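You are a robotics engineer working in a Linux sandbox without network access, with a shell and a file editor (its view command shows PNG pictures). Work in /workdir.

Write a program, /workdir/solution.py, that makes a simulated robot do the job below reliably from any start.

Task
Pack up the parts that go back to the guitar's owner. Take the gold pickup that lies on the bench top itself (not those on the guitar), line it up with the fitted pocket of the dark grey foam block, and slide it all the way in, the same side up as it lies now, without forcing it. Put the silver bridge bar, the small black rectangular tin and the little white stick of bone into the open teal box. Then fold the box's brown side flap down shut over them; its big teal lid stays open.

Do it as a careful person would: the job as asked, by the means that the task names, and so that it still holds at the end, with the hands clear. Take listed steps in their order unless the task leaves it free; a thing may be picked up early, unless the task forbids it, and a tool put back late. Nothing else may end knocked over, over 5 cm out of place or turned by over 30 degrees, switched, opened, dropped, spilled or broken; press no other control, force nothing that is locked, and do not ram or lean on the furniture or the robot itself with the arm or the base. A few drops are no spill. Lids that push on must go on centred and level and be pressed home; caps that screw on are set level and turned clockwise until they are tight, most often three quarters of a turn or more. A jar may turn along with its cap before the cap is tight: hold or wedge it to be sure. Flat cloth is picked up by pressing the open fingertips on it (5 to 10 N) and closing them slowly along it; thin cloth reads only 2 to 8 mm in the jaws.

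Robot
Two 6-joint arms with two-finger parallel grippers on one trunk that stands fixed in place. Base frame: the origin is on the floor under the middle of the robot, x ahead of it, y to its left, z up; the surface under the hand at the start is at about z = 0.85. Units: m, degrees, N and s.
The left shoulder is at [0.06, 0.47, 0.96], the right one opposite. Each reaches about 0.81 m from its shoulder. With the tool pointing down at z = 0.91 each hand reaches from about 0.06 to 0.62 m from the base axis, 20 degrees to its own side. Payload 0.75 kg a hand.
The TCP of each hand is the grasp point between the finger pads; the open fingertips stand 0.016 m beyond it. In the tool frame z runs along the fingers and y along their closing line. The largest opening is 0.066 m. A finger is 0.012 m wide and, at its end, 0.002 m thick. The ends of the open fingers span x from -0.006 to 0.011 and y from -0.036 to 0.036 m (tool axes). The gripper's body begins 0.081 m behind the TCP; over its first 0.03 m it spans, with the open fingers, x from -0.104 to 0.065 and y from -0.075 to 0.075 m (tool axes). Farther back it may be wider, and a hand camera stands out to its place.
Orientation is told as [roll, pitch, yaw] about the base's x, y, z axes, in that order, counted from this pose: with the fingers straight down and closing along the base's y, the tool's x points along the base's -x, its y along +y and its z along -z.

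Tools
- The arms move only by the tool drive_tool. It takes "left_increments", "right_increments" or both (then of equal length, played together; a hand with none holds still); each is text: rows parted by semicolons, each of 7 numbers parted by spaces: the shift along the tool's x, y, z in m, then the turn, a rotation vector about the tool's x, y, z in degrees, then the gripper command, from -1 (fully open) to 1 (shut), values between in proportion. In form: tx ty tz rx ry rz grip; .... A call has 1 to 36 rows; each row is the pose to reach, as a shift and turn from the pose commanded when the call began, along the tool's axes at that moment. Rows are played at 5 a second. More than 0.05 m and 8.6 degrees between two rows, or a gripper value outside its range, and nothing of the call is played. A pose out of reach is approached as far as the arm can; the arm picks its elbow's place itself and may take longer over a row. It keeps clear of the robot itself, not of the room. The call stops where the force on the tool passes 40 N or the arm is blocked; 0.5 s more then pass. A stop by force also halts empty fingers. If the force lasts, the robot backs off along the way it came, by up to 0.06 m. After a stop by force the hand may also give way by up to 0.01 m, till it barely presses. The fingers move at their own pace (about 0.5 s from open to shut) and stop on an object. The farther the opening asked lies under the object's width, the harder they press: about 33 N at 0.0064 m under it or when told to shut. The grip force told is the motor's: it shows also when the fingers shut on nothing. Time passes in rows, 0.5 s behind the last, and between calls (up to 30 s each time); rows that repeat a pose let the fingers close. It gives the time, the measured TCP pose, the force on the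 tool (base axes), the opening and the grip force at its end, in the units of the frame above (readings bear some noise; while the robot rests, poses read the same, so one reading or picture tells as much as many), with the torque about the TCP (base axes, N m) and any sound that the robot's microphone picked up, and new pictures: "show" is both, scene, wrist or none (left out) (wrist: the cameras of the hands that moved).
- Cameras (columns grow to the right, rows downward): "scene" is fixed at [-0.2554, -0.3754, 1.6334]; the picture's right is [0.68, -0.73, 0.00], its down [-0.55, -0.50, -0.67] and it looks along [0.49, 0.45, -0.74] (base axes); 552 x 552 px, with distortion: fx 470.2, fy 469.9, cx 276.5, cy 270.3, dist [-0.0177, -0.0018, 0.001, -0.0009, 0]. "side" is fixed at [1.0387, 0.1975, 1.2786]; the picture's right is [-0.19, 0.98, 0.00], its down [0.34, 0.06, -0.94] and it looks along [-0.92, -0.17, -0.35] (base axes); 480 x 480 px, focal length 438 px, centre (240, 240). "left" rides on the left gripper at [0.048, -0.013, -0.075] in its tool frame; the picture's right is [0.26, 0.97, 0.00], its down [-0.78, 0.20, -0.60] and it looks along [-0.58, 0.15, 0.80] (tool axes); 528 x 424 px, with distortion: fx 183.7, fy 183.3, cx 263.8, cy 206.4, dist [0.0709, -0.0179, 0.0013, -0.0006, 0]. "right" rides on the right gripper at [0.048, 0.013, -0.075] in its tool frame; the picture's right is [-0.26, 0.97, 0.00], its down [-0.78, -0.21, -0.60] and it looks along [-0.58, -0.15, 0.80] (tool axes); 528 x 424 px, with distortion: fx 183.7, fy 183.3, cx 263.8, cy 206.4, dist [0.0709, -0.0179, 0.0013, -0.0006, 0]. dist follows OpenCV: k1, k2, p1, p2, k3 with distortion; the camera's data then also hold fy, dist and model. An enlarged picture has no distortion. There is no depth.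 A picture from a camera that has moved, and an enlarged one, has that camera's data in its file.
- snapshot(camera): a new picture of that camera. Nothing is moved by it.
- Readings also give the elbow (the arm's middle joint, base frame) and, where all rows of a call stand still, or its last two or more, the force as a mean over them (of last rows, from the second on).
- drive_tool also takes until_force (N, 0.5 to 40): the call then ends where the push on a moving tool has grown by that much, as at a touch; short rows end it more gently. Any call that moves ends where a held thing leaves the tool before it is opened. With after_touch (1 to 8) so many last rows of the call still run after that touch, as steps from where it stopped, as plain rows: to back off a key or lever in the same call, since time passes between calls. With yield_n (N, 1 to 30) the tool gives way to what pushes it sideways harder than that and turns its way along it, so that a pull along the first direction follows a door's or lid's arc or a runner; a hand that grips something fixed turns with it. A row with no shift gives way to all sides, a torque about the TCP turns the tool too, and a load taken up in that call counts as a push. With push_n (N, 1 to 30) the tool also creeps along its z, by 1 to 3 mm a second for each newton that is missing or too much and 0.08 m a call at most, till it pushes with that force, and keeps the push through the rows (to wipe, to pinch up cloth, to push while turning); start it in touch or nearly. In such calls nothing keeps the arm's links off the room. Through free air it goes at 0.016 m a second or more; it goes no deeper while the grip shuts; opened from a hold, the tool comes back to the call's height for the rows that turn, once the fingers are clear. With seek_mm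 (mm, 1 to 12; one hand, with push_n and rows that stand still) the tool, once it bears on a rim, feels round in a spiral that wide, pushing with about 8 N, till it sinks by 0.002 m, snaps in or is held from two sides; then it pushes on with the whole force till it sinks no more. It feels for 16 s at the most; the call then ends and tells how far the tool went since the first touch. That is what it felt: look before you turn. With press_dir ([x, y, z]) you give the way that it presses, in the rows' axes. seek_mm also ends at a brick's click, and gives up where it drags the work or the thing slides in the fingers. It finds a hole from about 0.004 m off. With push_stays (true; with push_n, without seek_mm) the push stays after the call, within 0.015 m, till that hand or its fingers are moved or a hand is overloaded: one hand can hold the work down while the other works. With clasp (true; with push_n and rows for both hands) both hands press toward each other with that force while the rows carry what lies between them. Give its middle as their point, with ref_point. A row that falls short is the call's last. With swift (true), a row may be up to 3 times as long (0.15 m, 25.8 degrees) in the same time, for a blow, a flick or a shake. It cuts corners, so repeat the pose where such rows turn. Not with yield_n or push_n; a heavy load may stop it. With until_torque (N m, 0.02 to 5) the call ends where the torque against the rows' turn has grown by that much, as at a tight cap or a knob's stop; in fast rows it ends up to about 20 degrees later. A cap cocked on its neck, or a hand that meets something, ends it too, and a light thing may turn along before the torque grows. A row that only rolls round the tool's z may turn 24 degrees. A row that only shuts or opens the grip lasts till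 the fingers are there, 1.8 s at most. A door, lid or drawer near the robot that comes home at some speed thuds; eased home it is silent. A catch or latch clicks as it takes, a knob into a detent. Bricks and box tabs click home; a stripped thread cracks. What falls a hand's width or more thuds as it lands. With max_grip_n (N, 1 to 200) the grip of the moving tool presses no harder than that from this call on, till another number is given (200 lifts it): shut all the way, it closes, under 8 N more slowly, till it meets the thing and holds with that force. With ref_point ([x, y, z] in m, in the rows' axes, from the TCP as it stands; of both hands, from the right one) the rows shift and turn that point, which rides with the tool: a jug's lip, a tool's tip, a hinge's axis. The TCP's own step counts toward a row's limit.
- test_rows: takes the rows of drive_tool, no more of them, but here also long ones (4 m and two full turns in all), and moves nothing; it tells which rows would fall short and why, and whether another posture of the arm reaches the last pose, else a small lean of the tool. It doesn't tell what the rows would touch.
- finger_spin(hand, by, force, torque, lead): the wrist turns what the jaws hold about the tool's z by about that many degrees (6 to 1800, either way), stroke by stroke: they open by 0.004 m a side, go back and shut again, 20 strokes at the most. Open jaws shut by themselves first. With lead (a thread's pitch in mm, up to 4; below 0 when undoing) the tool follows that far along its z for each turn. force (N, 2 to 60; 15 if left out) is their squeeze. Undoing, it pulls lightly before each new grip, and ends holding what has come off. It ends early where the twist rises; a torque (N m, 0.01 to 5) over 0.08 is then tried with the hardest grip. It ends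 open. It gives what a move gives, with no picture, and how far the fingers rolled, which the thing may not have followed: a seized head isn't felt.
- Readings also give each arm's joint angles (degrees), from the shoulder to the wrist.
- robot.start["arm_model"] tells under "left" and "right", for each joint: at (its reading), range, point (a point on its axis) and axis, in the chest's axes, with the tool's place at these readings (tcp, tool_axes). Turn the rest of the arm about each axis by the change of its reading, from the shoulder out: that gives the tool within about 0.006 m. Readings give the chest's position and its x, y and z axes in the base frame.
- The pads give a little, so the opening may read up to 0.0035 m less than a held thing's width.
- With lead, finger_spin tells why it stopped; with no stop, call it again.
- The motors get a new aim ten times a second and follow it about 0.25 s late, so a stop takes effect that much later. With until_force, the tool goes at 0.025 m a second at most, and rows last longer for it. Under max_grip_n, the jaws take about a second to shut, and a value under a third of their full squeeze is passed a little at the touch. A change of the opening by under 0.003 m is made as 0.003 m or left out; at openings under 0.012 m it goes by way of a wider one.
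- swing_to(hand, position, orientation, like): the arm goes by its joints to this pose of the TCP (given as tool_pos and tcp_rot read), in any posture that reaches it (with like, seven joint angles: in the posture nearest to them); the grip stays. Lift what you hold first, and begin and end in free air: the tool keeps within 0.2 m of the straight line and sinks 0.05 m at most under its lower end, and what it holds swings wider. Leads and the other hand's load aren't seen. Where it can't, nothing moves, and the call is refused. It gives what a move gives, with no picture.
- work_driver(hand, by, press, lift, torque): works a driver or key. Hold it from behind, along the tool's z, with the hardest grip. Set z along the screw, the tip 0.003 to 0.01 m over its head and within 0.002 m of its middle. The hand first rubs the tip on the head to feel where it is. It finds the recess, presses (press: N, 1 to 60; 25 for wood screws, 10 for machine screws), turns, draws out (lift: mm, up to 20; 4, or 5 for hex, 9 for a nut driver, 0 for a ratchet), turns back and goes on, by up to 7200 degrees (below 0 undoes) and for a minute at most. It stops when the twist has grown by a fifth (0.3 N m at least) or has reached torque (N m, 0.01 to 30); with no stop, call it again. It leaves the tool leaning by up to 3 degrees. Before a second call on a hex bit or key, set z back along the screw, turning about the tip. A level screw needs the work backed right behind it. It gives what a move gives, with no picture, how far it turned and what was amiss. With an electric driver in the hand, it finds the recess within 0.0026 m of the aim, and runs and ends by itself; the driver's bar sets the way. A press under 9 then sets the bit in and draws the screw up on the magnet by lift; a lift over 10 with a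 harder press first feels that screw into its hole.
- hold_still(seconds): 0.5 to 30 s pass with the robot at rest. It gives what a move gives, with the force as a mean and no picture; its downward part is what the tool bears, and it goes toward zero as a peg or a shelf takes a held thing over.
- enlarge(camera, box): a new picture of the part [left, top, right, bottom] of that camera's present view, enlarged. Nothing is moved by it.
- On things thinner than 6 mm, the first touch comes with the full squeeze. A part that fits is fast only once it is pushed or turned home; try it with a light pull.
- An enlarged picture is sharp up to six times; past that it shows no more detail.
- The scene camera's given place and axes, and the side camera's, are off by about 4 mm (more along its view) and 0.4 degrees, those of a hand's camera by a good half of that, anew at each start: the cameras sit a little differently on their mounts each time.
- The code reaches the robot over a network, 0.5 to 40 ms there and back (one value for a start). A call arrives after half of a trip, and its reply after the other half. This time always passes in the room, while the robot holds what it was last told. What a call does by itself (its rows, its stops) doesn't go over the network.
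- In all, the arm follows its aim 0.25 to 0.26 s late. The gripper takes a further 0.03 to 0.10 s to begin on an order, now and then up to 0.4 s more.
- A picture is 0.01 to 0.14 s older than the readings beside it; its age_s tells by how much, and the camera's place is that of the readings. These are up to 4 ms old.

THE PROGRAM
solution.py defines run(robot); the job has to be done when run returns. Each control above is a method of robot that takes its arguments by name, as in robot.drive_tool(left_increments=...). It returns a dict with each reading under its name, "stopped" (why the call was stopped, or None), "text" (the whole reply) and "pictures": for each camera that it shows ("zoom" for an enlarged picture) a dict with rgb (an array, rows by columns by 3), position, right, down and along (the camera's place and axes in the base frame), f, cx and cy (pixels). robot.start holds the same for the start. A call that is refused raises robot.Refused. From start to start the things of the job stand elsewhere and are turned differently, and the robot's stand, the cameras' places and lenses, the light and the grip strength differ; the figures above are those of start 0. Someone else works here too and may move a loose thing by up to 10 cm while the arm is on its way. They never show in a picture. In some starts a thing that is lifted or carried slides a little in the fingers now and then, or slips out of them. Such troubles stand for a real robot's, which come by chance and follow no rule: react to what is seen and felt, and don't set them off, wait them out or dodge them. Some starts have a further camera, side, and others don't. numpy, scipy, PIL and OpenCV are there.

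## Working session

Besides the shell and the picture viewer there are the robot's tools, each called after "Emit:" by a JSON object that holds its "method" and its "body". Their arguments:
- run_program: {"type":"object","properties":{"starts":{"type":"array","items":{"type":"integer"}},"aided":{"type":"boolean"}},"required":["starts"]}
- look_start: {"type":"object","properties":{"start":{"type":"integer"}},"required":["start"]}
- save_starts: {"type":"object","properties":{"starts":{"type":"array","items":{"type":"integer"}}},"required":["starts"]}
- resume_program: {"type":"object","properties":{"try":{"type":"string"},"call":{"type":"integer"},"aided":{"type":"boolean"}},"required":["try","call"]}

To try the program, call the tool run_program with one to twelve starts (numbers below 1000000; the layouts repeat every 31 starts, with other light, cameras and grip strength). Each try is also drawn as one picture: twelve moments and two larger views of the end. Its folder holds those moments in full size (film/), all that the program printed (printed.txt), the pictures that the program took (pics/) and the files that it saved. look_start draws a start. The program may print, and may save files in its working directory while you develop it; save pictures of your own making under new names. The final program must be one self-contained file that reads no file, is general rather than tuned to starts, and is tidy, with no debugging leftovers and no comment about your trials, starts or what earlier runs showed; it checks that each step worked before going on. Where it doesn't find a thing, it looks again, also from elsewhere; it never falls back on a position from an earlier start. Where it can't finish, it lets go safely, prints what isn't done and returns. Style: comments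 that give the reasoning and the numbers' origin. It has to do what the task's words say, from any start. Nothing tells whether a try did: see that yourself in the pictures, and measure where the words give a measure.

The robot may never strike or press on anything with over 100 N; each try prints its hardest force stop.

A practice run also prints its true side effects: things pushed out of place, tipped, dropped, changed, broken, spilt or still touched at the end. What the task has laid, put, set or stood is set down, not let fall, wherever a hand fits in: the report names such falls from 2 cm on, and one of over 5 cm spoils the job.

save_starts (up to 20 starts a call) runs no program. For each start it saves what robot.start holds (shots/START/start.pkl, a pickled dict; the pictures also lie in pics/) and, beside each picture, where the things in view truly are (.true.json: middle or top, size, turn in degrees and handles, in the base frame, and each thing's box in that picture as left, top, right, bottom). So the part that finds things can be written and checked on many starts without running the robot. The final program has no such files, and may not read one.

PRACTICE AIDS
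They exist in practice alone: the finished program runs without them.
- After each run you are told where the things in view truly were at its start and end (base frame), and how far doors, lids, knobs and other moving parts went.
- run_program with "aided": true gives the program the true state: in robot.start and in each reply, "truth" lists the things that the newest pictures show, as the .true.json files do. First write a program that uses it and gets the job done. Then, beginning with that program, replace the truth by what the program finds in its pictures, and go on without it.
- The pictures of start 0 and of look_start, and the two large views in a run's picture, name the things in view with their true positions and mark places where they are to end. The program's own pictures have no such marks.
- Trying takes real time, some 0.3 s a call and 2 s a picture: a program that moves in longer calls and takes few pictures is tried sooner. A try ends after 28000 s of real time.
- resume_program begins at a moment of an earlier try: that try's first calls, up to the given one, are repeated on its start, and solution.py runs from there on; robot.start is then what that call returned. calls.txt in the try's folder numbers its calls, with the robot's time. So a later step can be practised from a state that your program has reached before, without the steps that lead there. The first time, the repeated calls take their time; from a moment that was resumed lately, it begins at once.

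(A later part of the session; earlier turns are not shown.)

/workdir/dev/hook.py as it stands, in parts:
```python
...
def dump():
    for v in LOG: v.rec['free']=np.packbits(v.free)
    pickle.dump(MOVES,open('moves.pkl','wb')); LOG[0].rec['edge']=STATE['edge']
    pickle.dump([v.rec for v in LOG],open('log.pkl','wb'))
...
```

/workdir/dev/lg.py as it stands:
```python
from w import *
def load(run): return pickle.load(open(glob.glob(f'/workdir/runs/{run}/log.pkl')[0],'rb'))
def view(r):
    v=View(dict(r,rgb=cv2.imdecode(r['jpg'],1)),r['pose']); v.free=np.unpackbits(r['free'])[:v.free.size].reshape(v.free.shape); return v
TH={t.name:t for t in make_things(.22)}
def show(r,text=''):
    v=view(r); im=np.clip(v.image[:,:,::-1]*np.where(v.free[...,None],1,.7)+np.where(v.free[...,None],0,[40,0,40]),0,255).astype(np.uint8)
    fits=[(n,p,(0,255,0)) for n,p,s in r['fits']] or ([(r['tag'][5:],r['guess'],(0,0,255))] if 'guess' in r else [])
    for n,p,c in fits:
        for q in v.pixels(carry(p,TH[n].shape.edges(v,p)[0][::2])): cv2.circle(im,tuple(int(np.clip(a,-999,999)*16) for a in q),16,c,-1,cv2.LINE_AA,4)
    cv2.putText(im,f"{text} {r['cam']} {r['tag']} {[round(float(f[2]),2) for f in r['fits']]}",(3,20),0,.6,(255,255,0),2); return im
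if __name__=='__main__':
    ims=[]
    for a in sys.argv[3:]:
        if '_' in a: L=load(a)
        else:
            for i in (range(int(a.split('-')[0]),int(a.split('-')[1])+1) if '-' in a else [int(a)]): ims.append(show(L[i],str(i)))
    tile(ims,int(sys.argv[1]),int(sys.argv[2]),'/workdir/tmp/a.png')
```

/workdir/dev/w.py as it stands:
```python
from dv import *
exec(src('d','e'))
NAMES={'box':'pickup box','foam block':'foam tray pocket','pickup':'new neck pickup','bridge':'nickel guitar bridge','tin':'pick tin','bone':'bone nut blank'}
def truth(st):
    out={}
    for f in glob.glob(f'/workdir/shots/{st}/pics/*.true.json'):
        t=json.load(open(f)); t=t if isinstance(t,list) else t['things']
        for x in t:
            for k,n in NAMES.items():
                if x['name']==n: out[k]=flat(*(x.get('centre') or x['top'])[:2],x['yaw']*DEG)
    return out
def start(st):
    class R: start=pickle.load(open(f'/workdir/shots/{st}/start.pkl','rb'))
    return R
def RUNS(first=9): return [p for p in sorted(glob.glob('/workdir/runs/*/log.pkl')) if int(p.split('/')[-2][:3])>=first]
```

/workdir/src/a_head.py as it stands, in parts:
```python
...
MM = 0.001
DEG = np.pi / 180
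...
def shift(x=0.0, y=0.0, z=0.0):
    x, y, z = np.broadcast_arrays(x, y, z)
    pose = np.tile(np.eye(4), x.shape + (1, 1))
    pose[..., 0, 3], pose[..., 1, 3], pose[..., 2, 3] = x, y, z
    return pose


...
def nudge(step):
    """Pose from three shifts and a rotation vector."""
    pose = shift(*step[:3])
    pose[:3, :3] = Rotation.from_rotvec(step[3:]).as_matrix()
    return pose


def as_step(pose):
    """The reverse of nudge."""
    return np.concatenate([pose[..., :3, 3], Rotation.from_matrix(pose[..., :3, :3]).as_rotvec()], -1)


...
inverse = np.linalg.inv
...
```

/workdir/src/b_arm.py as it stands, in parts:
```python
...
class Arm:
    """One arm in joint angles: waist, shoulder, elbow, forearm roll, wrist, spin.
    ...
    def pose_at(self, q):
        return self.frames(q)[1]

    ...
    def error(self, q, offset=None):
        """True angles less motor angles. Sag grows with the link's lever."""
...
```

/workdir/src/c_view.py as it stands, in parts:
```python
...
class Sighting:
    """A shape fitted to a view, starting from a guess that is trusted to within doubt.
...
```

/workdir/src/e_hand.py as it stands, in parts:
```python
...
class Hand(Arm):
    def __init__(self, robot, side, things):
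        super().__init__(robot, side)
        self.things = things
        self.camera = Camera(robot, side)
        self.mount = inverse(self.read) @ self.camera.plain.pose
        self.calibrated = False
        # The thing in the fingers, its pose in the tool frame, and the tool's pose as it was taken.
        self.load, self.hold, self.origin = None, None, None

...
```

View /workdir/tmp/a.png

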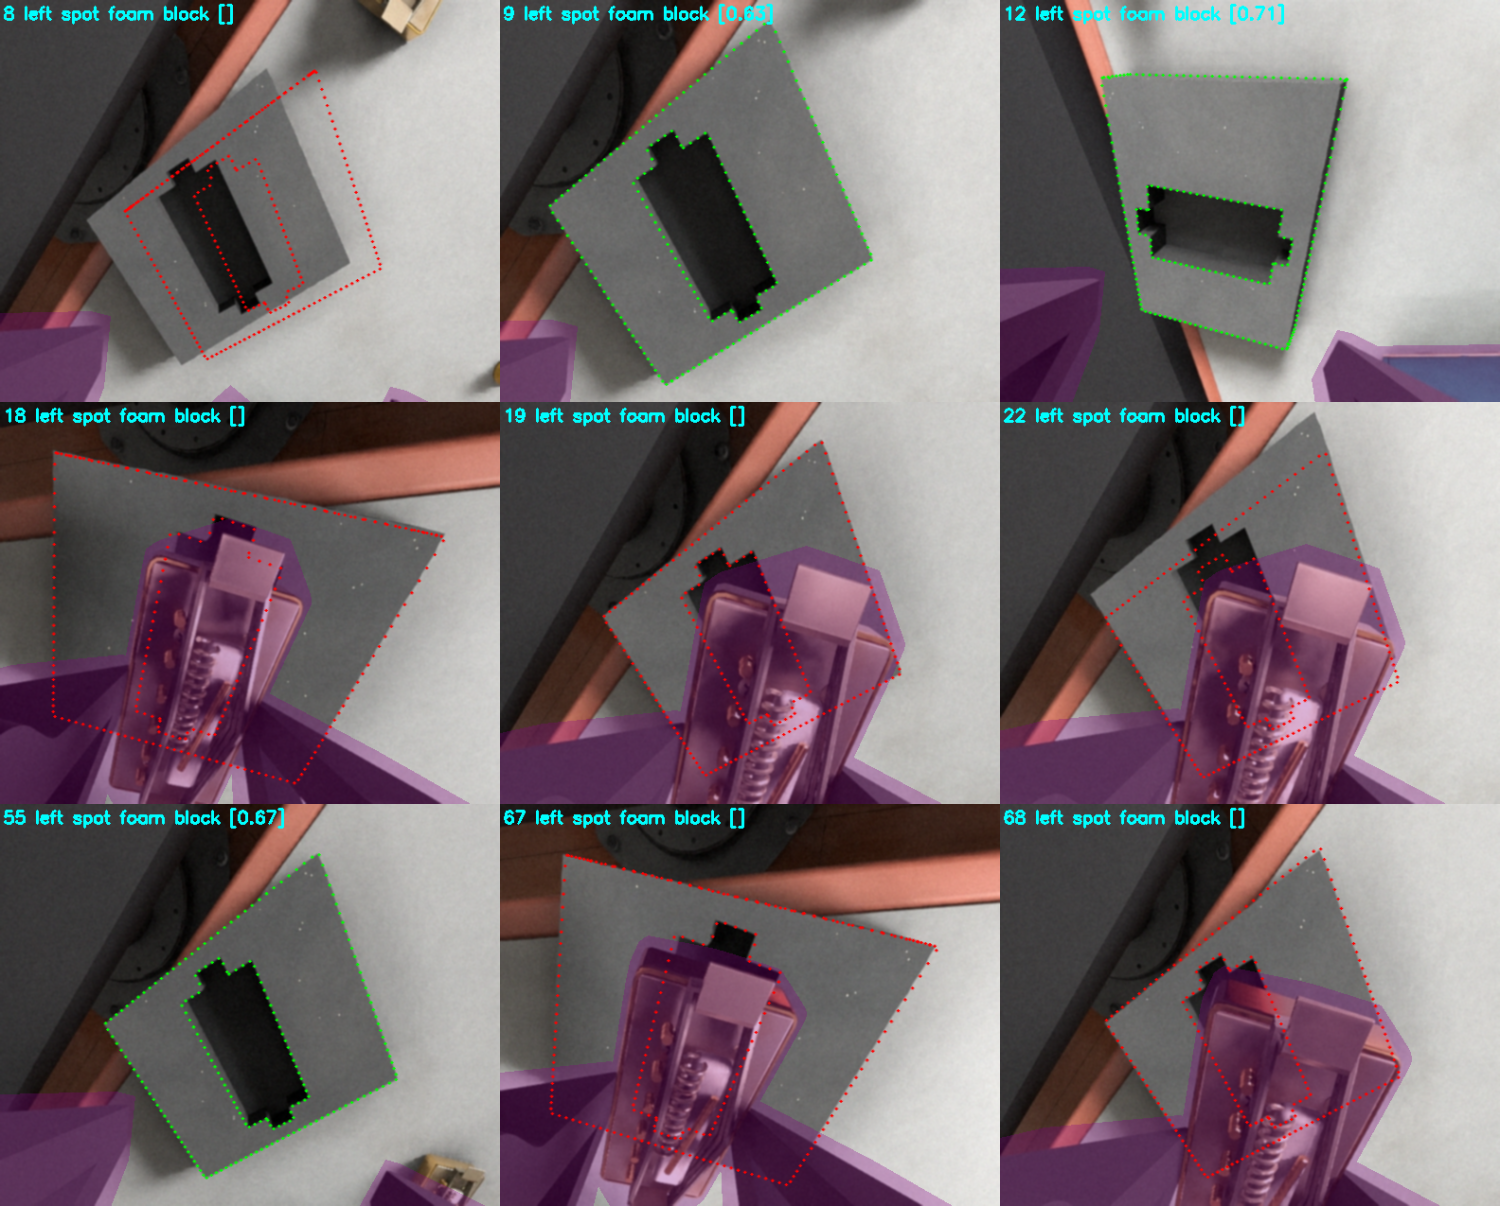

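```bash
cd /workdir && grep -v '^ *$' runs/011_start3/printed.txt | cut -c1-190 | tail -n +151 | grep -v "sweep left foam\|truth moved pickup" | head -70; echo; echo ======26; grep -v '^ *$' runs/011_start26/printed.txt | cut -c1-170 | sed -n '/== fold/,$p' | head -40
```

```text
   STOPPED stopped in row 11 (left hand): the held thing left the tool; the commanded pose is now the measured one
Trouble: the left arm was stopped (stopped in row 11 (left hand): the held thing left the tool; the commanded pose is now the measured one).
  grip 0.0
  [86] t328 l spot foam block 0.70 d[ 0.1 -0.7  0.2] err [-4.1  4.2  0.2] yaw 0.2
  [87] seated False 0.00 h 4.1 ([0.85, 0.879], 0)
  [88] t328 l spot pickup 0.58 d[-19.6 -24.   -2.1] err [-3.2  4.9 -2.1] yaw 0.8
  [89] t336 l spot pickup 0.94 d[-0.2 -0.1 -0.4] err [-3.4  4.8 -0.4] yaw -0.0
  [90] t338 l spot pickup 0.95 d[-0.1 -0.  -1. ] err [-3.5  4.8 -1. ] yaw -0.1
  touch miss [-0.1 -0.5  1.2] F [0.5, -0.3, 4.4]
  grip 36.4
   STOPPED stopped in row 6 (left hand): the held thing left the tool; the commanded pose is now the measured one
Trouble: the left arm was stopped (stopped in row 6 (left hand): the held thing left the tool; the commanded pose is now the measured one).
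  grip 0.0
  [91] t349 l spot foam block 0.76 d[2.  0.3 0.3] err [-2.1  4.5  0.3] yaw 0.3
  [92] seated False 0.00 h 4.4 ([0.85, 0.879], 0)
  [93] t349 l spot pickup 0.94 d[ 4.1 -0.8 -0.7] err [-3.9  5.3 -0.7] yaw 0.2
  [94] t352 l spot pickup 0.94 d[-0.2 -0.3 -0.2] err [-4.2  5.  -0.2] yaw 0.3
  [95] t354 l spot pickup 0.94 d[ 0.6  0.1 -0.9] err [-3.6  5.1 -0.9] yaw 0.2
  touch miss [-0.6  0.1 -0.6] F [-8.3, 8.4, 1.7]
  grip 36.4
  [96] load 0.75 hold [  2.3  -0.6 -10.6] [-1.2 -9.2 -0.3] in foam [145.3  86.   27. ] [  -2.     0.1 -179.2] ([0.877, 0.908], 1)
  [97] t362 l spot foam block 0.74 d[-0.9 -1.2 -0. ] err [-3.   3.3 -0. ] yaw 0.2
  [98] load 0.72 hold [  2.5  -0.4 -10.4] [-0.5 -9.7 -0.2] in foam [ 1.   1.7 60. ] [  -8.2   -5.3 -179.7] ([0.904, 0.946], 9)
  [99] t367 l spot foam block 0.91 d[-0.1  0.  -0.4] err [-3.2  3.3 -0.4] yaw 0.4
  [100] load 0.69 hold [  2.4  -0.4 -12.7] [-0.4 -8.7 -0.1] in foam [-2.   2.3 34.2] [  -9.8   -4.6 -179.8] ([0.878, 0.92], 11)
  contact move miss [ 0.7 -0.7  3.7] F [6.7, -16.7, -2.3]
  touch miss [ 0.6 -0.5  2.4] F [8.5, -16.5, -2.3]
  [101] load 0.75 hold [  2.3  -0.5 -12.6] [-0.8 -8.8 -0.1] in foam [ 1.2 -1.4 15.3] [ -0.8  -0.8 179.4] ([0.864, 0.896], 2)
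  [102] t382 l spot foam block 0.73 d[-1.2 -1.   0.4] err [-4.4  4.3  0.4] yaw -0.0
  [103] seated True 0.93 h 4.3 ([0.854, 0.884], 0)
== find_parts [] t 382.5 cpu 116
  [104] t394 r spot box 0.74 d[  5.7 -12.7  -3.8] err [ 3.8 -6.8 -3.8] yaw -3.9
  calib 1 [-0.1 -0.4 -0.3  0.6  1.3  0.2 -0.1  0. ] worst 1.1
  [105] t399 r spot box 0.91 d[-0.6  2.4  1.3] err [-5.6 -8.1  1.3] yaw -3.4
  calib 2 [-0.  -0.4 -0.   1.5  0.5 -4.8  0.3  0.7] worst 2.1
  [106] t403 r spot box 0.82 d[ 0.3  0.2 -1.9] err [-6.  -0.9 -1.9] yaw 1.0
  calib 3 [ 0.  -0.9  0.5  1.4  0.1 -4.5  1.  -0. ] worst 2.6
  [107] t405 r spot box 0.94 d[ 0.7 -0.8  1.3] err [-4.6 -1.4  1.3] yaw 0.8
  calib 4 [ 0.  -0.7  0.3  1.4 -0.  -4.8  1.   0.1] worst 2.8
  [108] t405 r spot bridge NONE
  [109] t409 r spot bridge 0.93 d[-7.2  0.7  1.9] err [-3.4 -0.9  1.9] yaw 1.0
  [110] t409 r spot tin 1.00 d[-3.4  4.9  1.8] err [-1.8  1.5  1.8] yaw 1.6
  [111] t409 r spot bone 0.94 d[-1.6  2.  -0.4] err [ 0.7 -0.5 -0.4] yaw 0.7
== pack ['bridge'] t 408.8 cpu 120
  [112] t409 r spot bridge 0.94 d[-0.3  0.   2.6] err [-3.7 -0.9  2.6] yaw 0.7
  [113] t412 r spot bridge 0.97 d[0.8 0.1 2.6] err [-2.9 -0.8  2.6] yaw 0.9
  [114] t415 r spot bridge 0.96 d[0.2 0.3 4.2] err [-2.7 -0.5  4.2] yaw 0.7
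  touch miss [-0.9 -0.2 -1.8] F [0.7, -0.8, 14.7]
  grip 10.8
   truth moved bridge [110. 147.] yaw 118 [0.921, 0.939] 16
  [115] t428 r spot box 0.69 d[ 2.3  1.4 -0. ] err [-2.3  1.7 -0. ] yaw 2.3
  touch miss [-0.4  0.1  0.1] F [0.2, -0.5, 6.4]
   truth moved bridge [3. 1.] yaw -359 [0.853, 0.867] 0
  [116] t437 r spot bridge 0.94 d[ 0.1 -3.8  1.8] err [-4.7  0.4  4.8] yaw 0.8
== pack ['tin'] t 437.0 cpu 121
  [117] t444 r spot tin 1.00 d[-0.8  0.3 -1.1] err [-2.6  1.8 -1.1] yaw 1.3
  [118] t447 r spot tin 0.92 d[-0.5 -0.8  1.1] err [-3.1  1.   1.1] yaw 1.4
  [119] t450 r spot tin 0.99 d[0.8 0.5 1.8] err [-2.3  1.5  1.8] yaw 1.3
  touch miss [-0.9 -0.2 -1.4] F [7.6, 2.8, 16.9]
  grip 29.5
   truth moved tin [ -1. 189.] yaw -165 [0.928, 0.941] 7
  [120] t465 r spot box NONE
   truth moved tin [-39.  -1.] yaw 136 [1.041, 1.058] 10
  [121] t470 r spot box 0.80 d[-3.  -3.  -1.8] err [-5.3  0.7 -1.8] yaw 1.4
  touch miss [0.5 0.3 0.7] F [-13.3, -13.0, 2.0]
   truth moved tin [33. -2.] yaw -137 [0.853, 0.861] 0
  [122] t484 r spot tin 0.98 d[-4.2 -1.9 -3.3] err [-3.9 -1.4 -0.3] yaw 0.6
== pack ['bone'] t 484.2 cpu 124
  [123] t484 r spot bone 0.97 d[-0.3 -5.8 -0.8] err [ 0.4 -6.2 -0.8] yaw 0.8
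  [124] t489 r spot bone 0.77 d[-2.   2.7  1.4] err [-1.6 -3.5  1.4] yaw 0.8

======26
== fold_flap [] t 225.6 cpu 36
  [49] flap 45.8 126.0 box err [-7.8 -6.4  0. ] yaw -0.0
  grip 0.0
  [50] t237 r spot box 0.92 d[-1.7 -0.9 -3.7] err [-9.6 -7.3 -3.7] yaw 0.8
  contact move miss [-1.6  1.1 -0.8] F [3.3, 1.8, 5.9]
  [51] flap 43.9 126.0 box err [-7.5 -7.7  0. ] yaw -0.1
Trouble: the flap is not shut.
  [52] flap 44.0 126.0 box err [-7.5 -8.   0. ] yaw -0.1
  grip 0.0
  [53] t257 r spot box 0.90 d[-2.5  0.3 -2.8] err [-10.   -7.7  -2.8] yaw 0.7
  contact move miss [-0.9  0.2 -1.2] F [2.8, 2.9, 7.8]
  [54] flap 44.0 126.0 box err [-7.8 -7.6  0. ] yaw -0.1
Trouble: the flap is not shut.
  [55] flap 44.0 126.0 box err [-7.9 -7.5  0. ] yaw -0.2
  grip 0.0
  [56] t277 r spot box 0.95 d[-1.6  0.5 -3.9] err [-9.5 -7.1 -3.9] yaw 0.8
  contact move miss [-1.3  0.8 -0.9] F [1.7, 0.4, 6.2]
  [57] flap 16.0 126.0 box err [-7.8 -6.6  0. ] yaw 0.1
Trouble: the flap is not shut.
  [58] flap 44.2 126.0 box err [-7.4 -6.7  0. ] yaw 0.0
  grip 0.0
  [59] t297 r spot box 0.94 d[-1.9 -0.2 -4.1] err [-9.4 -6.9 -4.1] yaw 0.8
  contact move miss [-0.3  1.6  0.4] F [1.4, -1.5, 5.7]
  [60] flap 44.0 126.0 box err [-7.2 -7.8  0. ] yaw -0.2
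Trouble: the flap is not shut.
  [61] flap 43.9 126.0 box err [-7.6 -7.8  0. ] yaw -0.2
  grip 0.0
  [62] t318 r spot box 0.96 d[-1.8  0.7 -4. ] err [-9.4 -7.1 -4. ] yaw 0.8
  contact move miss [-0.2  2.1  2.1] F [3.8, 3.6, 5.1]
  [63] flap 43.6 126.0 box err [-7.7 -7.8  0. ] yaw -0.1
Trouble: the flap is not shut.
  [64] flap 43.8 126.0 box err [-7.7 -8.1  0. ] yaw -0.1
  grip 0.0
  [65] t338 r spot box 0.94 d[-2.2  0.9 -3.2] err [-9.9 -7.1 -3.2] yaw 0.8
  contact move miss [-1.5  1.2  2.2] F [3.6, 5.1, 5.5]
  [66] flap 44.1 126.0 box err [-7.6 -7.6  0. ] yaw -0.1
Trouble: the flap is not shut.
== FAILED
== park [] t 351.6 cpu 47
UNDONE ['the flap is not shut'] {'pu': ([0.854, 0.884], 0), 'box flap': 126.0, 'box lid': 118.2, 'pick tin lid': -0.0} t 356.8
```

```bash
cd /workdir && grep -v '^ *$' runs/011_start4/printed.txt | cut -c1-200 | sed -n '/== find_parts/,$p' | head -75
```

```text
== find_parts [] t 110.8 cpu 22
  [29] t121 r spot box 0.71 d[-15.7   5.5  -0.4] err [-9.8 11.6 -0.4] yaw 3.6
  calib 1 [-0.1 -0.2 -0.2 -1.5  1.3 -0.5 -0.  -0. ] worst 0.9
  [30] t126 r spot box 0.81 d[1.8 2.4 7.9] err [-0.1 -0.9  7.9] yaw 2.5
  calib 2 [ 0.1  0.3 -1.7 -2.8  1.7  2.2  2.2  0.3] worst 2.2
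  [31] t129 r spot box 0.74 d[-0.5  0.1 -0.9] err [ 4.9 -2.6 -0.9] yaw 0.5
  calib 3 [ 0.2  0.4 -1.7 -3.   1.6  2.3  1.8 -0.3] worst 2.1
  [32] t132 r spot box 0.71 d[-0.8 -0.4  0.4] err [ 5.5 -2.8  0.4] yaw 0.9
  calib 4 [ 0.2  0.5 -1.9 -3.1  1.8  1.5  2.  -0.1] worst 3.6
  [33] t137 r spot bridge 0.86 d[  8.7 -10.1   0. ] err [ 8.9 -1.8  0. ] yaw 0.2
  [34] t137 r spot tin NONE
  [35] t141 r spot tin 1.00 d[  8.9 -11.4   1.2] err [ 6.3 -2.1  1.2] yaw 1.6
  [36] t141 r spot bone 1.00 d[  6.2 -13.    2.6] err [ 6.5 -3.2  2.6] yaw 0.4
== pack ['bridge'] t 140.7 cpu 28
  [37] t144 r spot bridge 0.91 d[-1.1  0.1 -0.6] err [ 7.8 -1.7 -0.6] yaw 0.4
  [38] t147 r spot bridge 0.82 d[-0.6  1.8  2.8] err [7.1 0.1 2.8] yaw 0.8
  [39] t149 r spot bridge 0.75 d[0.4 0.1 3.4] err [7.6 0.1 3.4] yaw 0.7
   STOPPED stopped in row 2 (right hand): the force on the tool passed its limit at 50 N (the readings are from after the stop); the commanded pose is now the measured one
Trouble: the right arm was stopped (stopped in row 2 (right hand): the force on the tool passed its limit at 50 N (the readings are from after the stop); the commanded pose is now the measured one).
  [40] t156 r spot bridge 0.70 d[-0.4 -0.2  2.7] err [ 7.2 -0.1  2.7] yaw 0.7
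  [41] t159 r spot bridge 0.81 d[0.2 0.2 2.4] err [7.4 0.1 2.4] yaw 0.7
  [42] t161 r spot bridge 0.80 d[0.1 0.1 3.7] err [7.5 0.2 3.7] yaw 0.7
   STOPPED stopped in row 5 (right hand): the force on the tool passed its limit at 44 N (the readings are from after the stop); the commanded pose is now the measured one
Trouble: the right arm was stopped (stopped in row 5 (right hand): the force on the tool passed its limit at 44 N (the readings are from after the stop); the commanded pose is now the measured one).
  [43] t169 r spot bridge 0.76 d[-0.2 -0.2  2.5] err [ 7.3 -0.   2.5] yaw 0.7
  [44] t171 r spot bridge 0.84 d[-0.1  0.   2.8] err [7.2 0.  2.8] yaw 0.7
  [45] t173 r spot bridge 0.92 d[0.5 0.2 3.6] err [7.7 0.2 3.6] yaw 0.9
   STOPPED stopped in row 5 (right hand): the force on the tool passed its limit at 46 N (the readings are from after the stop); the commanded pose is now the measured one
Trouble: the right arm was stopped (stopped in row 5 (right hand): the force on the tool passed its limit at 46 N (the readings are from after the stop); the commanded pose is now the measured one).
  [46] t181 r spot bridge 0.79 d[20.1 30.5  2.3] err [27.8 30.7  2.3] yaw 0.3
  [47] t184 r spot bridge 0.94 d[-19.1 -29.3   3.5] err [8.7 1.4 3.5] yaw 0.4
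Trouble: the bridge is not where it was.
  [48] t185 r spot bridge 0.88 d[-0.2 -0.3  4.8] err [8.5 1.1 4.8] yaw 0.6
  [49] t188 r spot bridge 0.79 d[-1.8 -1.8  2.3] err [ 6.7 -0.7  2.3] yaw 0.8
  [50] t190 r spot bridge 0.81 d[4.5 5.9 5.3] err [11.2  5.3  5.3] yaw 0.7
   STOPPED stopped in row 3 (right hand): the force on the tool passed its limit at 47 N (the readings are from after the stop); the commanded pose is now the measured one
Trouble: the right arm was stopped (stopped in row 3 (right hand): the force on the tool passed its limit at 47 N (the readings are from after the stop); the commanded pose is now the measured one).
  [51] t198 r spot bridge 0.75 d[17.3 26.5  2.7] err [28.5 31.8  2.7] yaw 0.4
  [52] t202 r spot bridge 0.95 d[-19.8 -30.7   2.8] err [8.7 1.  2.8] yaw 0.2
Trouble: the bridge is not where it was.
== FAILED
== pack ['tin'] t 203.2 cpu 32
  [53] t203 r spot tin 0.68 d[6.3 8.8 3.2] err [12.6  6.7  3.2] yaw 3.2
  [54] t207 r spot tin 1.00 d[-7.8 -9.5  2.5] err [ 4.7 -2.7  2.5] yaw 1.4
Trouble: the tin is not where it was.
  [55] t208 r spot tin 1.00 d[ 0.2 -0.1  2.4] err [ 4.9 -2.8  2.4] yaw 1.3
  [56] t211 r spot tin 0.71 d[ 0.5  1.8 -0.5] err [ 5.4 -1.  -0.5] yaw 1.3
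   truth moved tin [13. 78.] yaw 3 [0.85, 0.859] 0
  [57] t213 r spot tin NONE
Trouble: the tin is not where it was.
  [58] t217 r spot tin NONE
  [59] t219 r spot tin NONE
  [60] sweep right tin err [ 2.  -2.8  0. ] yaw 1.4
  [61] t225 r spot tin 0.95 d[ 3.  -0.1 -0.8] err [ 5.  -2.9 -0.8] yaw 1.1
  [62] t228 r spot tin 0.94 d[-1.1 -0.9  0.6] err [ 3.9 -3.8  0.6] yaw 1.1
  [63] t230 r spot tin 0.98 d[0.4 0.2 0.7] err [ 4.3 -3.6  0.7] yaw 1.0
  touch miss [ 1.2  0.8 -0. ] F [-2.5, -2.7, 7.7]
  grip 30.4
   truth moved tin [-20. 193.] yaw -27 [0.932, 0.954] 16
  [64] t242 r spot box 0.90 d[-1.1 -1.9 -3.9] err [ 5.3 -5.3 -3.9] yaw 1.1
  touch miss [ -0.8  -2.2 -14.4] F [-10.8, -15.4, 0.1]
Trouble: the tin has not reached the box's floor.
  grip 29.5
   truth moved tin [-3. -4.] yaw -1 [0.937, 0.959] 17
  [65] t252 r spot box 0.95 d[ 0.4  0.1 -3.1] err [ 5.7 -5.1 -3.1] yaw 1.1
  touch miss [-1.3 -1.6 -6.4] F [7.1, 10.8, 5.0]
  [66] t262 r spot tin 0.86 d[ 0.5  1.3 -2.8] err [ 5.9 -4.4  0.2] yaw 0.8
== pack ['bone'] t 262.1 cpu 43
  [67] t266 r spot bone 0.64 d[0.  0.9 0.7] err [ 6.5 -2.3  0.7] yaw 0.7
  [68] t269 r spot bone 0.67 d[-0.  -0.1  0.7] err [ 6.5 -2.4  0.7] yaw 0.6
  [69] t272 r spot bone 0.94 d[ 0.5 -0.5  1.6] err [ 7.  -2.9  1.6] yaw 0.4
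  touch miss [-0.5 -0.  -4.3] F [1.6, -0.7, 23.0]
  grip 4.3
   truth moved bone [-36. 338.] yaw 17 [0.924, 0.938] 17
  [70] t293 r spot box NONE
```

```bash
cd /workdir && ls runs/010_start9 runs/011_start3 | head -30; grep -il "dropped" runs/0*/*.txt | head; python3 dev/lg.py 3 500 011_start26 49 51 57 011_start4 29-32 38 39
```

```text
runs/010_start9:
calls.txt
film
film.png
log.pkl
pics
printed.txt
solution.py

runs/011_start3:
calls.txt
film
film.png
log.pkl
moves.pkl
pics
printed.txt
solution.pyTraceback (most recent call last):
  File "/workdir/dev/lg.py", line 17, in <module>
    for i in (range(int(a.split('-')[0]),int(a.split('-')[1])+1) if '-' in a else [int(a)]): ims.append(show(L[i],str(i)))
                                                                                                        ~~~~^^^^^^^^^^^^^
  File "/workdir/dev/lg.py", line 10, in show
    for q in v.pixels(carry(p,TH[n].shape.edges(v,p)[0][::2])): cv2.circle(im,tuple(int(np.clip(a,-999,999)*16) for a in q),16,c,-1,cv2.LINE_AA,4)
                              ~~^^^
KeyError: ''
```

View /workdir/tmp/a.png

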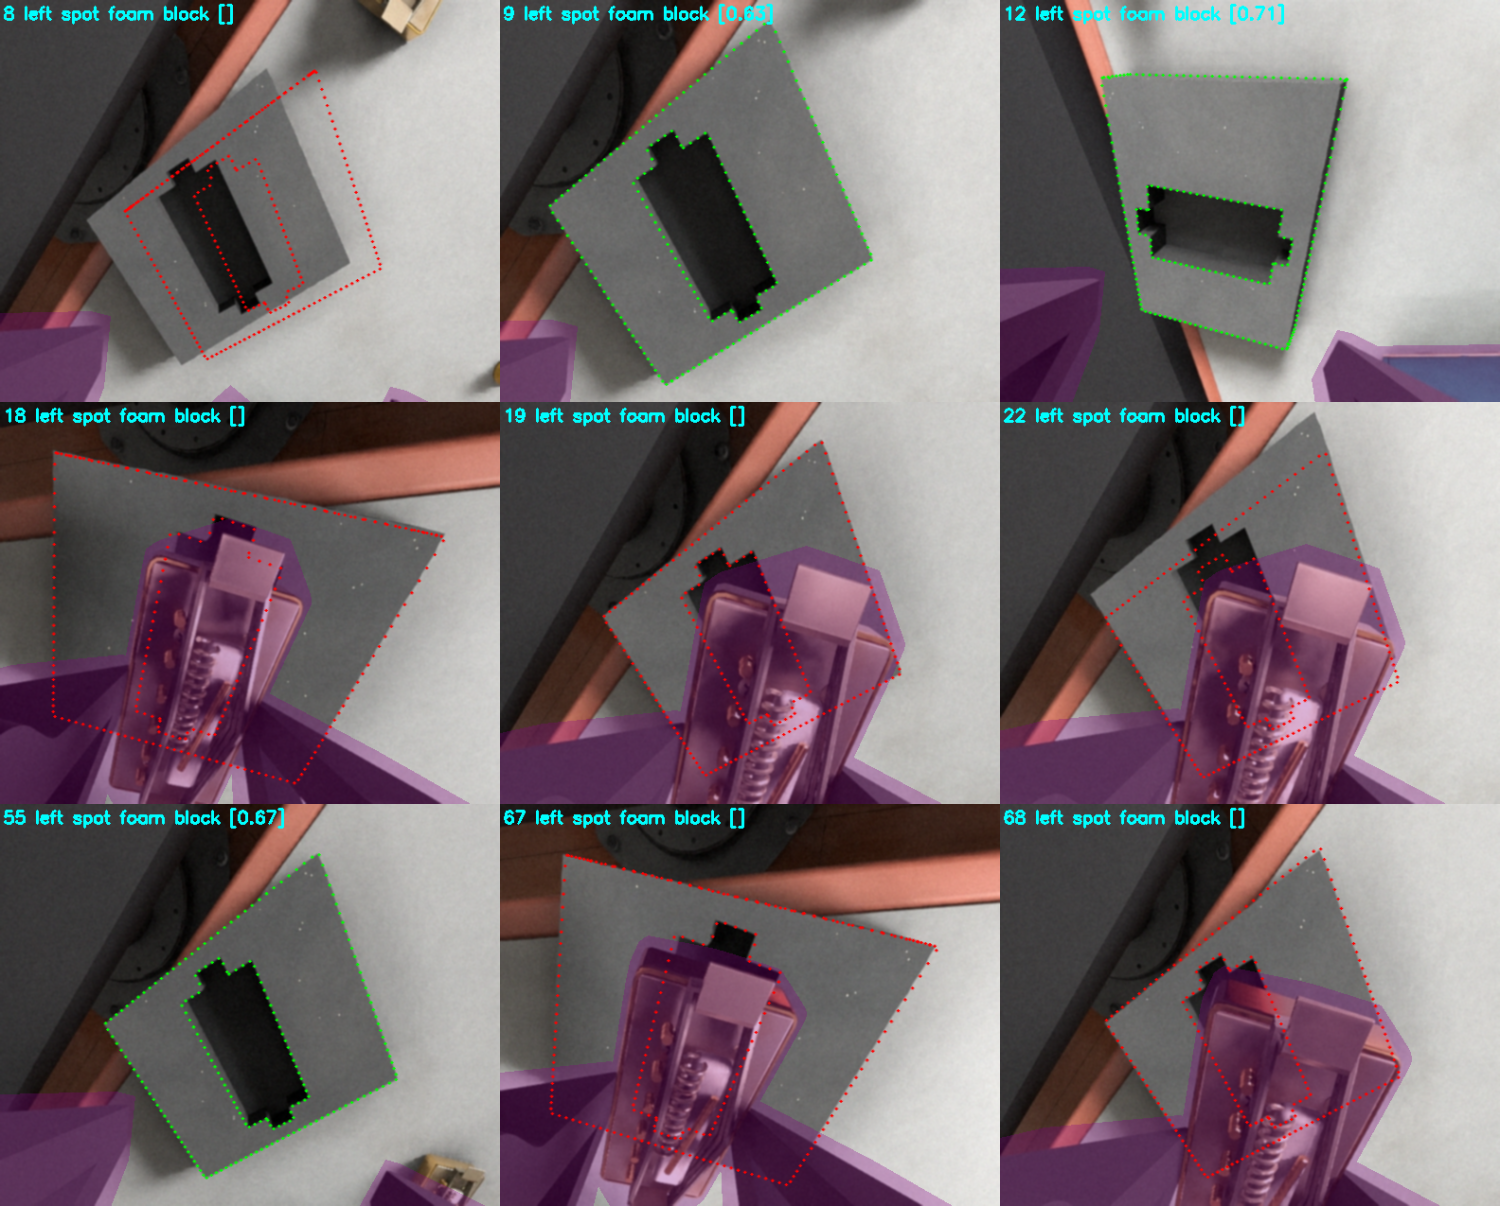

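```bash
cd /workdir && sed -i "s/(\[(r\['tag'\]\[5:\],r\['guess'\]/([(r['tag'][5:] or 'box',r['guess']/" dev/lg.py && rm tmp/a.png; python3 dev/lg.py 3 440 011_start26 49 51 57 011_start4 29-32 38 39
```

```text
(no output)
```

View /workdir/tmp/a.png

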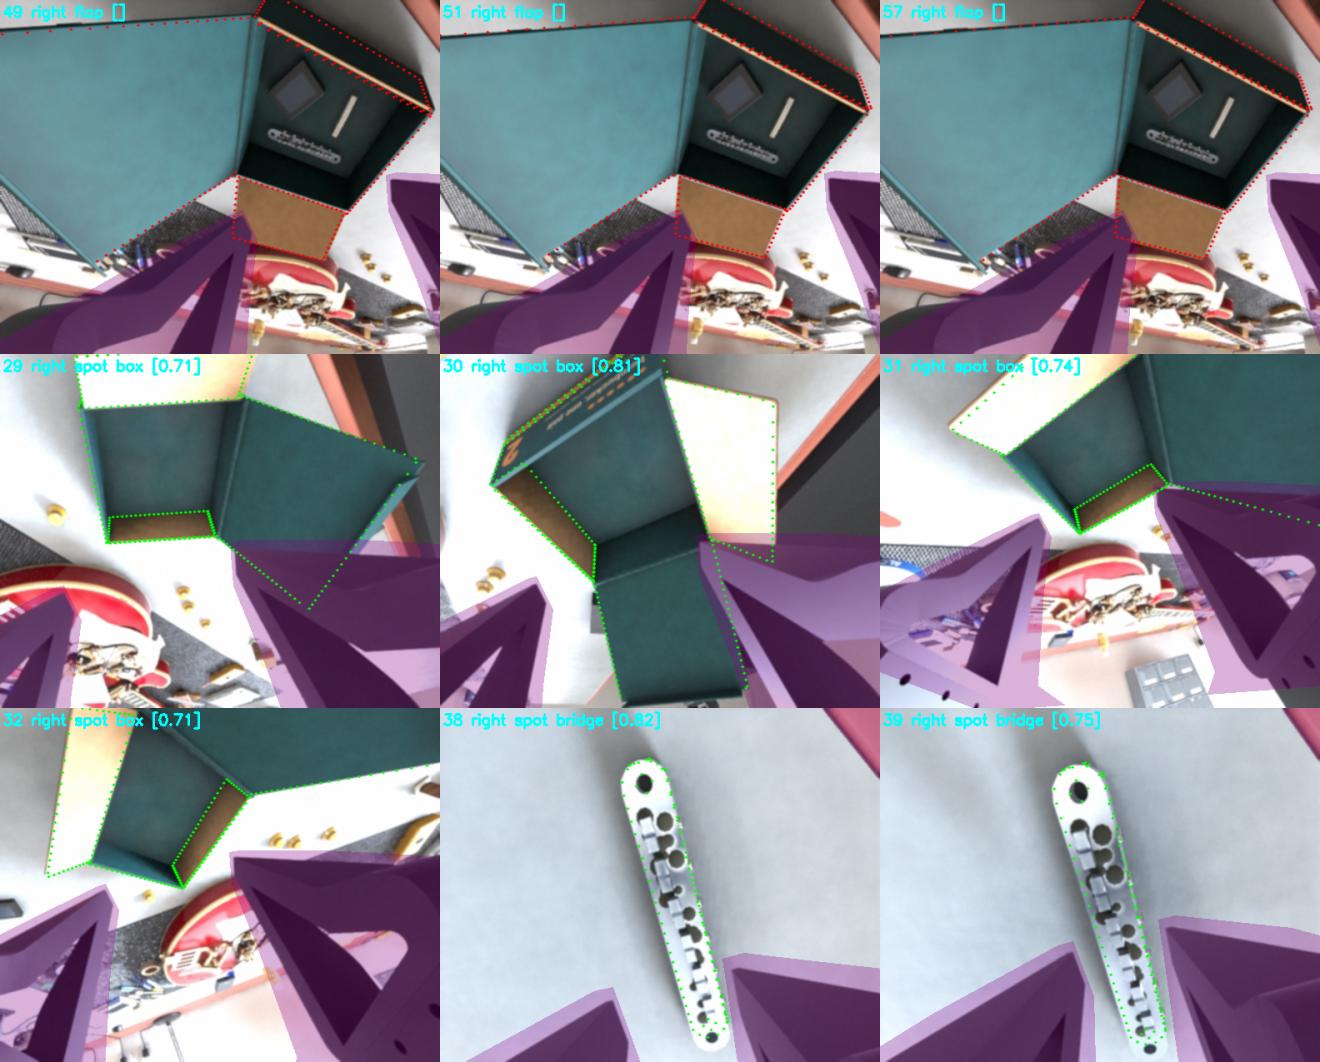

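```bash
cd /workdir && export OMP_NUM_THREADS=1 && cat > dev/c1.py <<'E'
# refit all logged close sightings with loose priors, cache them
from lg import *
import os
for p in RUNS(10):
    out=p.replace('log.pkl','loose.pkl')
    if os.path.exists(out) and len(sys.argv)<2: continue
    L=pickle.load(open(p,'rb')); looks=[]
    for i,r in enumerate(L):
        if r['tag'].startswith('spot') and r['fits'] and 'motors' in r:
            n,pose,s=r['fits'][0]
            if n not in r['truth'] or np.linalg.norm((pose-r['truth'][n])[:2,3])>.02: continue
            v=view(r); f=Sighting(v,TH[n].shape,pose,np.array([10*MM,10*MM,12*MM,4*DEG,4*DEG,8*DEG]),3*MM)
            tool=r['pose']@inverse(r['mount'])
            looks.append(dict(i=i,side=r['cam'],name=n,motors=r['motors'],seen=inverse(tool)@f.pose,cov=f.covariance,sup=f.support,truth=r['truth'][n],offset=r['offset'],cal=r['calibrated'],handled=r.get('handled'),load=r.get('load'),box=r['truth']['box'],dist=np.linalg.norm((r['pose']-f.pose)[:3,3])))
    pickle.dump(looks,open(out,'wb'))
E
cat > dev/c2.py <<'E'
from w import *
for p in RUNS(10):
    looks=pickle.load(open(p.replace('log.pkl','loose.pkl'),'rb')); st=int(p.split('start')[1].split('/')[0]); R=start(st%31 if st>39 else st)
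    for side in ('right','left'):
        a=Arm(R,side); ls=[l for l in looks if l['side']==side and l['sup']>.65]
        if len(ls)<5: continue
        M=np.array([l['motors'] for l in ls]); S=np.array([l['seen'] for l in ls]); T=np.array([l['truth']@shift(z=.003*(l['name'] in('bridge','tin','bone') and (np.abs(inverse(l['box'])@l['truth'])[:2,3]<.065).all())) for l in ls])
        W=inverse(np.linalg.cholesky(np.array([l['cov'] for l in ls])+np.diag(np.repeat([.7*MM,.2*DEG],3)**2)))
        def steps(v): return as_step(inverse(T)@a.pose_at(M+a.error(M,v[:8]))@nudge(v[8:])@S)
        def res(v): return np.r_[v[:8]/a.OFFSET_SPREAD,v[8:]/np.repeat([.5*MM,.2*DEG],3),(W@steps(v)[...,None]).ravel()]
        f=least_squares(res,np.zeros(14),x_scale=.01,loss='soft_l1'); s=steps(f.x)
        print(p.split('/')[-2],side,'off',np.round(f.x[:8]/DEG,1),'online',np.round(ls[-1]['offset']/DEG,1))
        o='    '
        for n in NAMES:
            k=[i for i,l in enumerate(ls) if l['name']==n]
            if k:
                dz=(a.pose_at(M[k]+a.error(M[k],ls[-1]['offset']))-a.pose_at(M[k]+a.error(M[k],f.x[:8]))@nudge(f.x[8:]))[:,2,3]/MM
                o+=f'{n[:4]} z{np.median(s[k,2])/MM:.1f}±{np.std(s[k,2])/MM:.1f} xy{np.sqrt((s[k,:2]**2).sum(1).mean())/MM:.1f} (online dz {np.median(dz):.1f}) | '
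        print(o)
E
python3 dev/c1.py && python3 dev/c2.py
```

```text
010_start17 right off [ 0.3  0.9 -1.1 -2.1  1.9  2.7 -0.5 -0.2] online [ 0.2 -0.4 -0.  -2.2  2.   3.1  0.9  0.9]
    box z-0.0±1.2 xy1.1 (online dz 0.1) | brid z1.4±1.3 xy1.0 (online dz 0.9) | tin z-2.5±1.5 xy1.6 (online dz 0.4) | bone z-0.9±7.5 xy1.6 (online dz 2.7) | 
010_start17 left off [ 0.7 -0.6  0.7 -2.3 -0.8  2.4  0.2  1.1] online [ 0.2  0.1 -0.1 -2.4 -0.5  2.   0.1  0.8]
    box z-0.9±0.2 xy0.9 (online dz -1.1) | foam z0.3±0.5 xy0.7 (online dz -0.4) | pick z0.1±1.4 xy1.1 (online dz -0.1) | 
010_start26 right off [-0.4  2.  -2.6 -1.7  4.1 -0.9 -0.7  1.3] online [-0.1 -0.7  1.  -2.   2.8 -0.4  0.8  0.4]
    box z0.2±0.3 xy2.1 (online dz 0.0) | brid z0.3±0.3 xy1.5 (online dz -3.1) | tin z-0.7±2.7 xy3.1 (online dz 0.4) | bone z0.0±7.5 xy1.7 (online dz -2.3) | 
010_start26 left off [-0.5 -0.3  0.4  0.3 -1.2  4.2  0.2 -0.1] online [-0.2 -0.7  0.9  0.4 -1.3  4.6  0.7  1.2]
    box z-3.7±0.0 xy1.1 (online dz -1.8) | foam z0.1±0.8 xy0.8 (online dz 0.2) | pick z0.2±1.6 xy1.8 (online dz 0.2) | 
010_start7 right off [ 0.4 -1.2  1.4  0.1 -2.2  1.   0.7 -0.6] online [ 0.2  0.1 -0.1  0.  -2.1  0.4 -0.1 -1.4]
    box z1.2±0.8 xy1.1 (online dz 0.1) | brid z4.5±2.1 xy4.4 (online dz -0.8) | tin z-1.8±2.1 xy2.0 (online dz -0.8) | bone z-0.7±1.8 xy3.0 (online dz -0.6) | 
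010_start7 left off [-1.6  0.7 -0.5  4.5  0.2 -2.5 -0.4  0.2] online [-0.4  0.   0.3  4.7  0.3 -3.1  0.3 -0. ]
    box z-2.1±0.0 xy2.9 (online dz -1.4) | foam z-0.0±0.5 xy0.5 (online dz -0.1) | pick z0.1±1.9 xy1.4 (online dz 0.5) | 
010_start9 right off [ 1.   0.9 -0.5 -3.1 -0.2  2.1 -0.5  0. ] online [ 0.3  0.1  0.7 -3.7 -0.7 -2.6  0.2  0.1]
    box z1.0±0.8 xy1.3 (online dz -1.1) | tin z-1.4±1.5 xy1.3 (online dz -1.5) | bone z4.6±9.2 xy2.8 (online dz -0.8) | 
010_start9 left off [-0.4 -0.7  1.2 -0.8 -2.1 -2.9  0.4  0.5] online [ 0.  -0.3  0.6 -1.  -1.9 -1.9  0.4  1.6]
    box z-0.6±0.0 xy0.7 (online dz -0.3) | foam z0.2±0.6 xy0.8 (online dz 0.2) | pick z-0.1±1.3 xy2.6 (online dz 1.1) | 
011_start26 right off [-0.4  1.9 -2.5 -1.7  4.1 -1.  -0.9  0.2] online [-0.1 -0.5  0.8 -2.   2.8 -0.6  0.6  0.6]
    box z0.6±1.5 xy1.8 (online dz -0.8) | brid z0.9±0.5 xy2.0 (online dz 0.2) | tin z-2.0±2.0 xy2.5 (online dz 0.1) | bone z-1.3±7.5 xy1.4 (online dz -0.1) | 
011_start26 left off [-0.4 -0.3  0.4  0.3 -1.2  4.5 -0.1 -0.2] online [-0.2 -0.7  1.   0.4 -1.3  4.7  0.8  1. ]
    box z-2.0±0.0 xy0.6 (online dz -3.2) | foam z0.3±0.8 xy0.7 (online dz -0.3) | pick z-0.1±0.3 xy2.2 (online dz -0.1) | 
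011_start3 right off [-0.3 -0.2  0.1  1.4 -0.3 -4.   0.2 -1.8] online [ 0.  -0.7  0.3  1.4 -0.  -4.8  1.   0.1]
    box z-0.3±1.5 xy1.2 (online dz -0.1) | brid z3.0±1.3 xy1.0 (online dz 1.5) | tin z-0.5±1.9 xy1.4 (online dz 1.2) | bone z-1.5±7.7 xy4.6 (online dz 0.4) | 
011_start3 left off [-0.1  1.4 -1.5  1.6  2.3  2.4 -0.8  1.5] online [ 0.   0.3  0.   1.5  2.   2.4 -0.   1.1]
    box z0.3±0.0 xy1.6 (online dz -1.1) | foam z0.4±0.4 xy1.6 (online dz -0.2) | pick z-0.3±0.7 xy1.2 (online dz -0.4) | 
011_start4 right off [   0.3    1.7   -1.9   -0.8    2.7 -179.2   -1.2    0.5] online [ 0.2  0.5 -1.9 -3.1  1.8  1.5  2.  -0.1]
    box z1.7±6.5 xy25.6 (online dz 5.1) | brid z0.1±2.0 xy29.9 (online dz 11.8) | tin z-1.6±5.9 xy84.7 (online dz 3.6) | bone z6.8±13.1 xy66.3 (online dz 7.1) | 
011_start4 left off [-1.4 -0.5  0.7  1.5 -1.7  1.9  0.2 -0.6] online [-0.1  0.   0.4  1.7 -1.7  3.7  0.8  0.1]
    box z-0.7±0.0 xy3.3 (online dz -4.5) | foam z1.5±0.9 xy1.0 (online dz -1.0) | pick z-0.8±0.3 xy0.9 (online dz 0.2) | 
011_start9 right off [ -0.4   1.8   1.1  -0.8  -1.8 104.6  -1.6  -4.2] online [ 0.3 -0.3  0.8 -3.5 -0.9 -2.7  0.3  1.2]
    box z3.3±6.6 xy120.0 (online dz 7.0) | brid z-1.1±3.4 xy40.5 (online dz 6.1) | tin z-1.7±2.3 xy44.9 (online dz 4.1) | bone z-8.0±7.1 xy61.4 (online dz 6.3) | 
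011_start9 left off [-0.2 -0.7  1.2 -1.1 -2.1 -2.8  0.4  0.2] online [ 0.1 -0.3  0.5 -1.1 -1.9 -1.8  0.5  1.2]
    box z-0.1±0.0 xy0.4 (online dz -0.6) | foam z0.2±0.5 xy1.0 (online dz -0.1) | pick z-0.3±0.2 xy3.0 (online dz 1.3) | 
```

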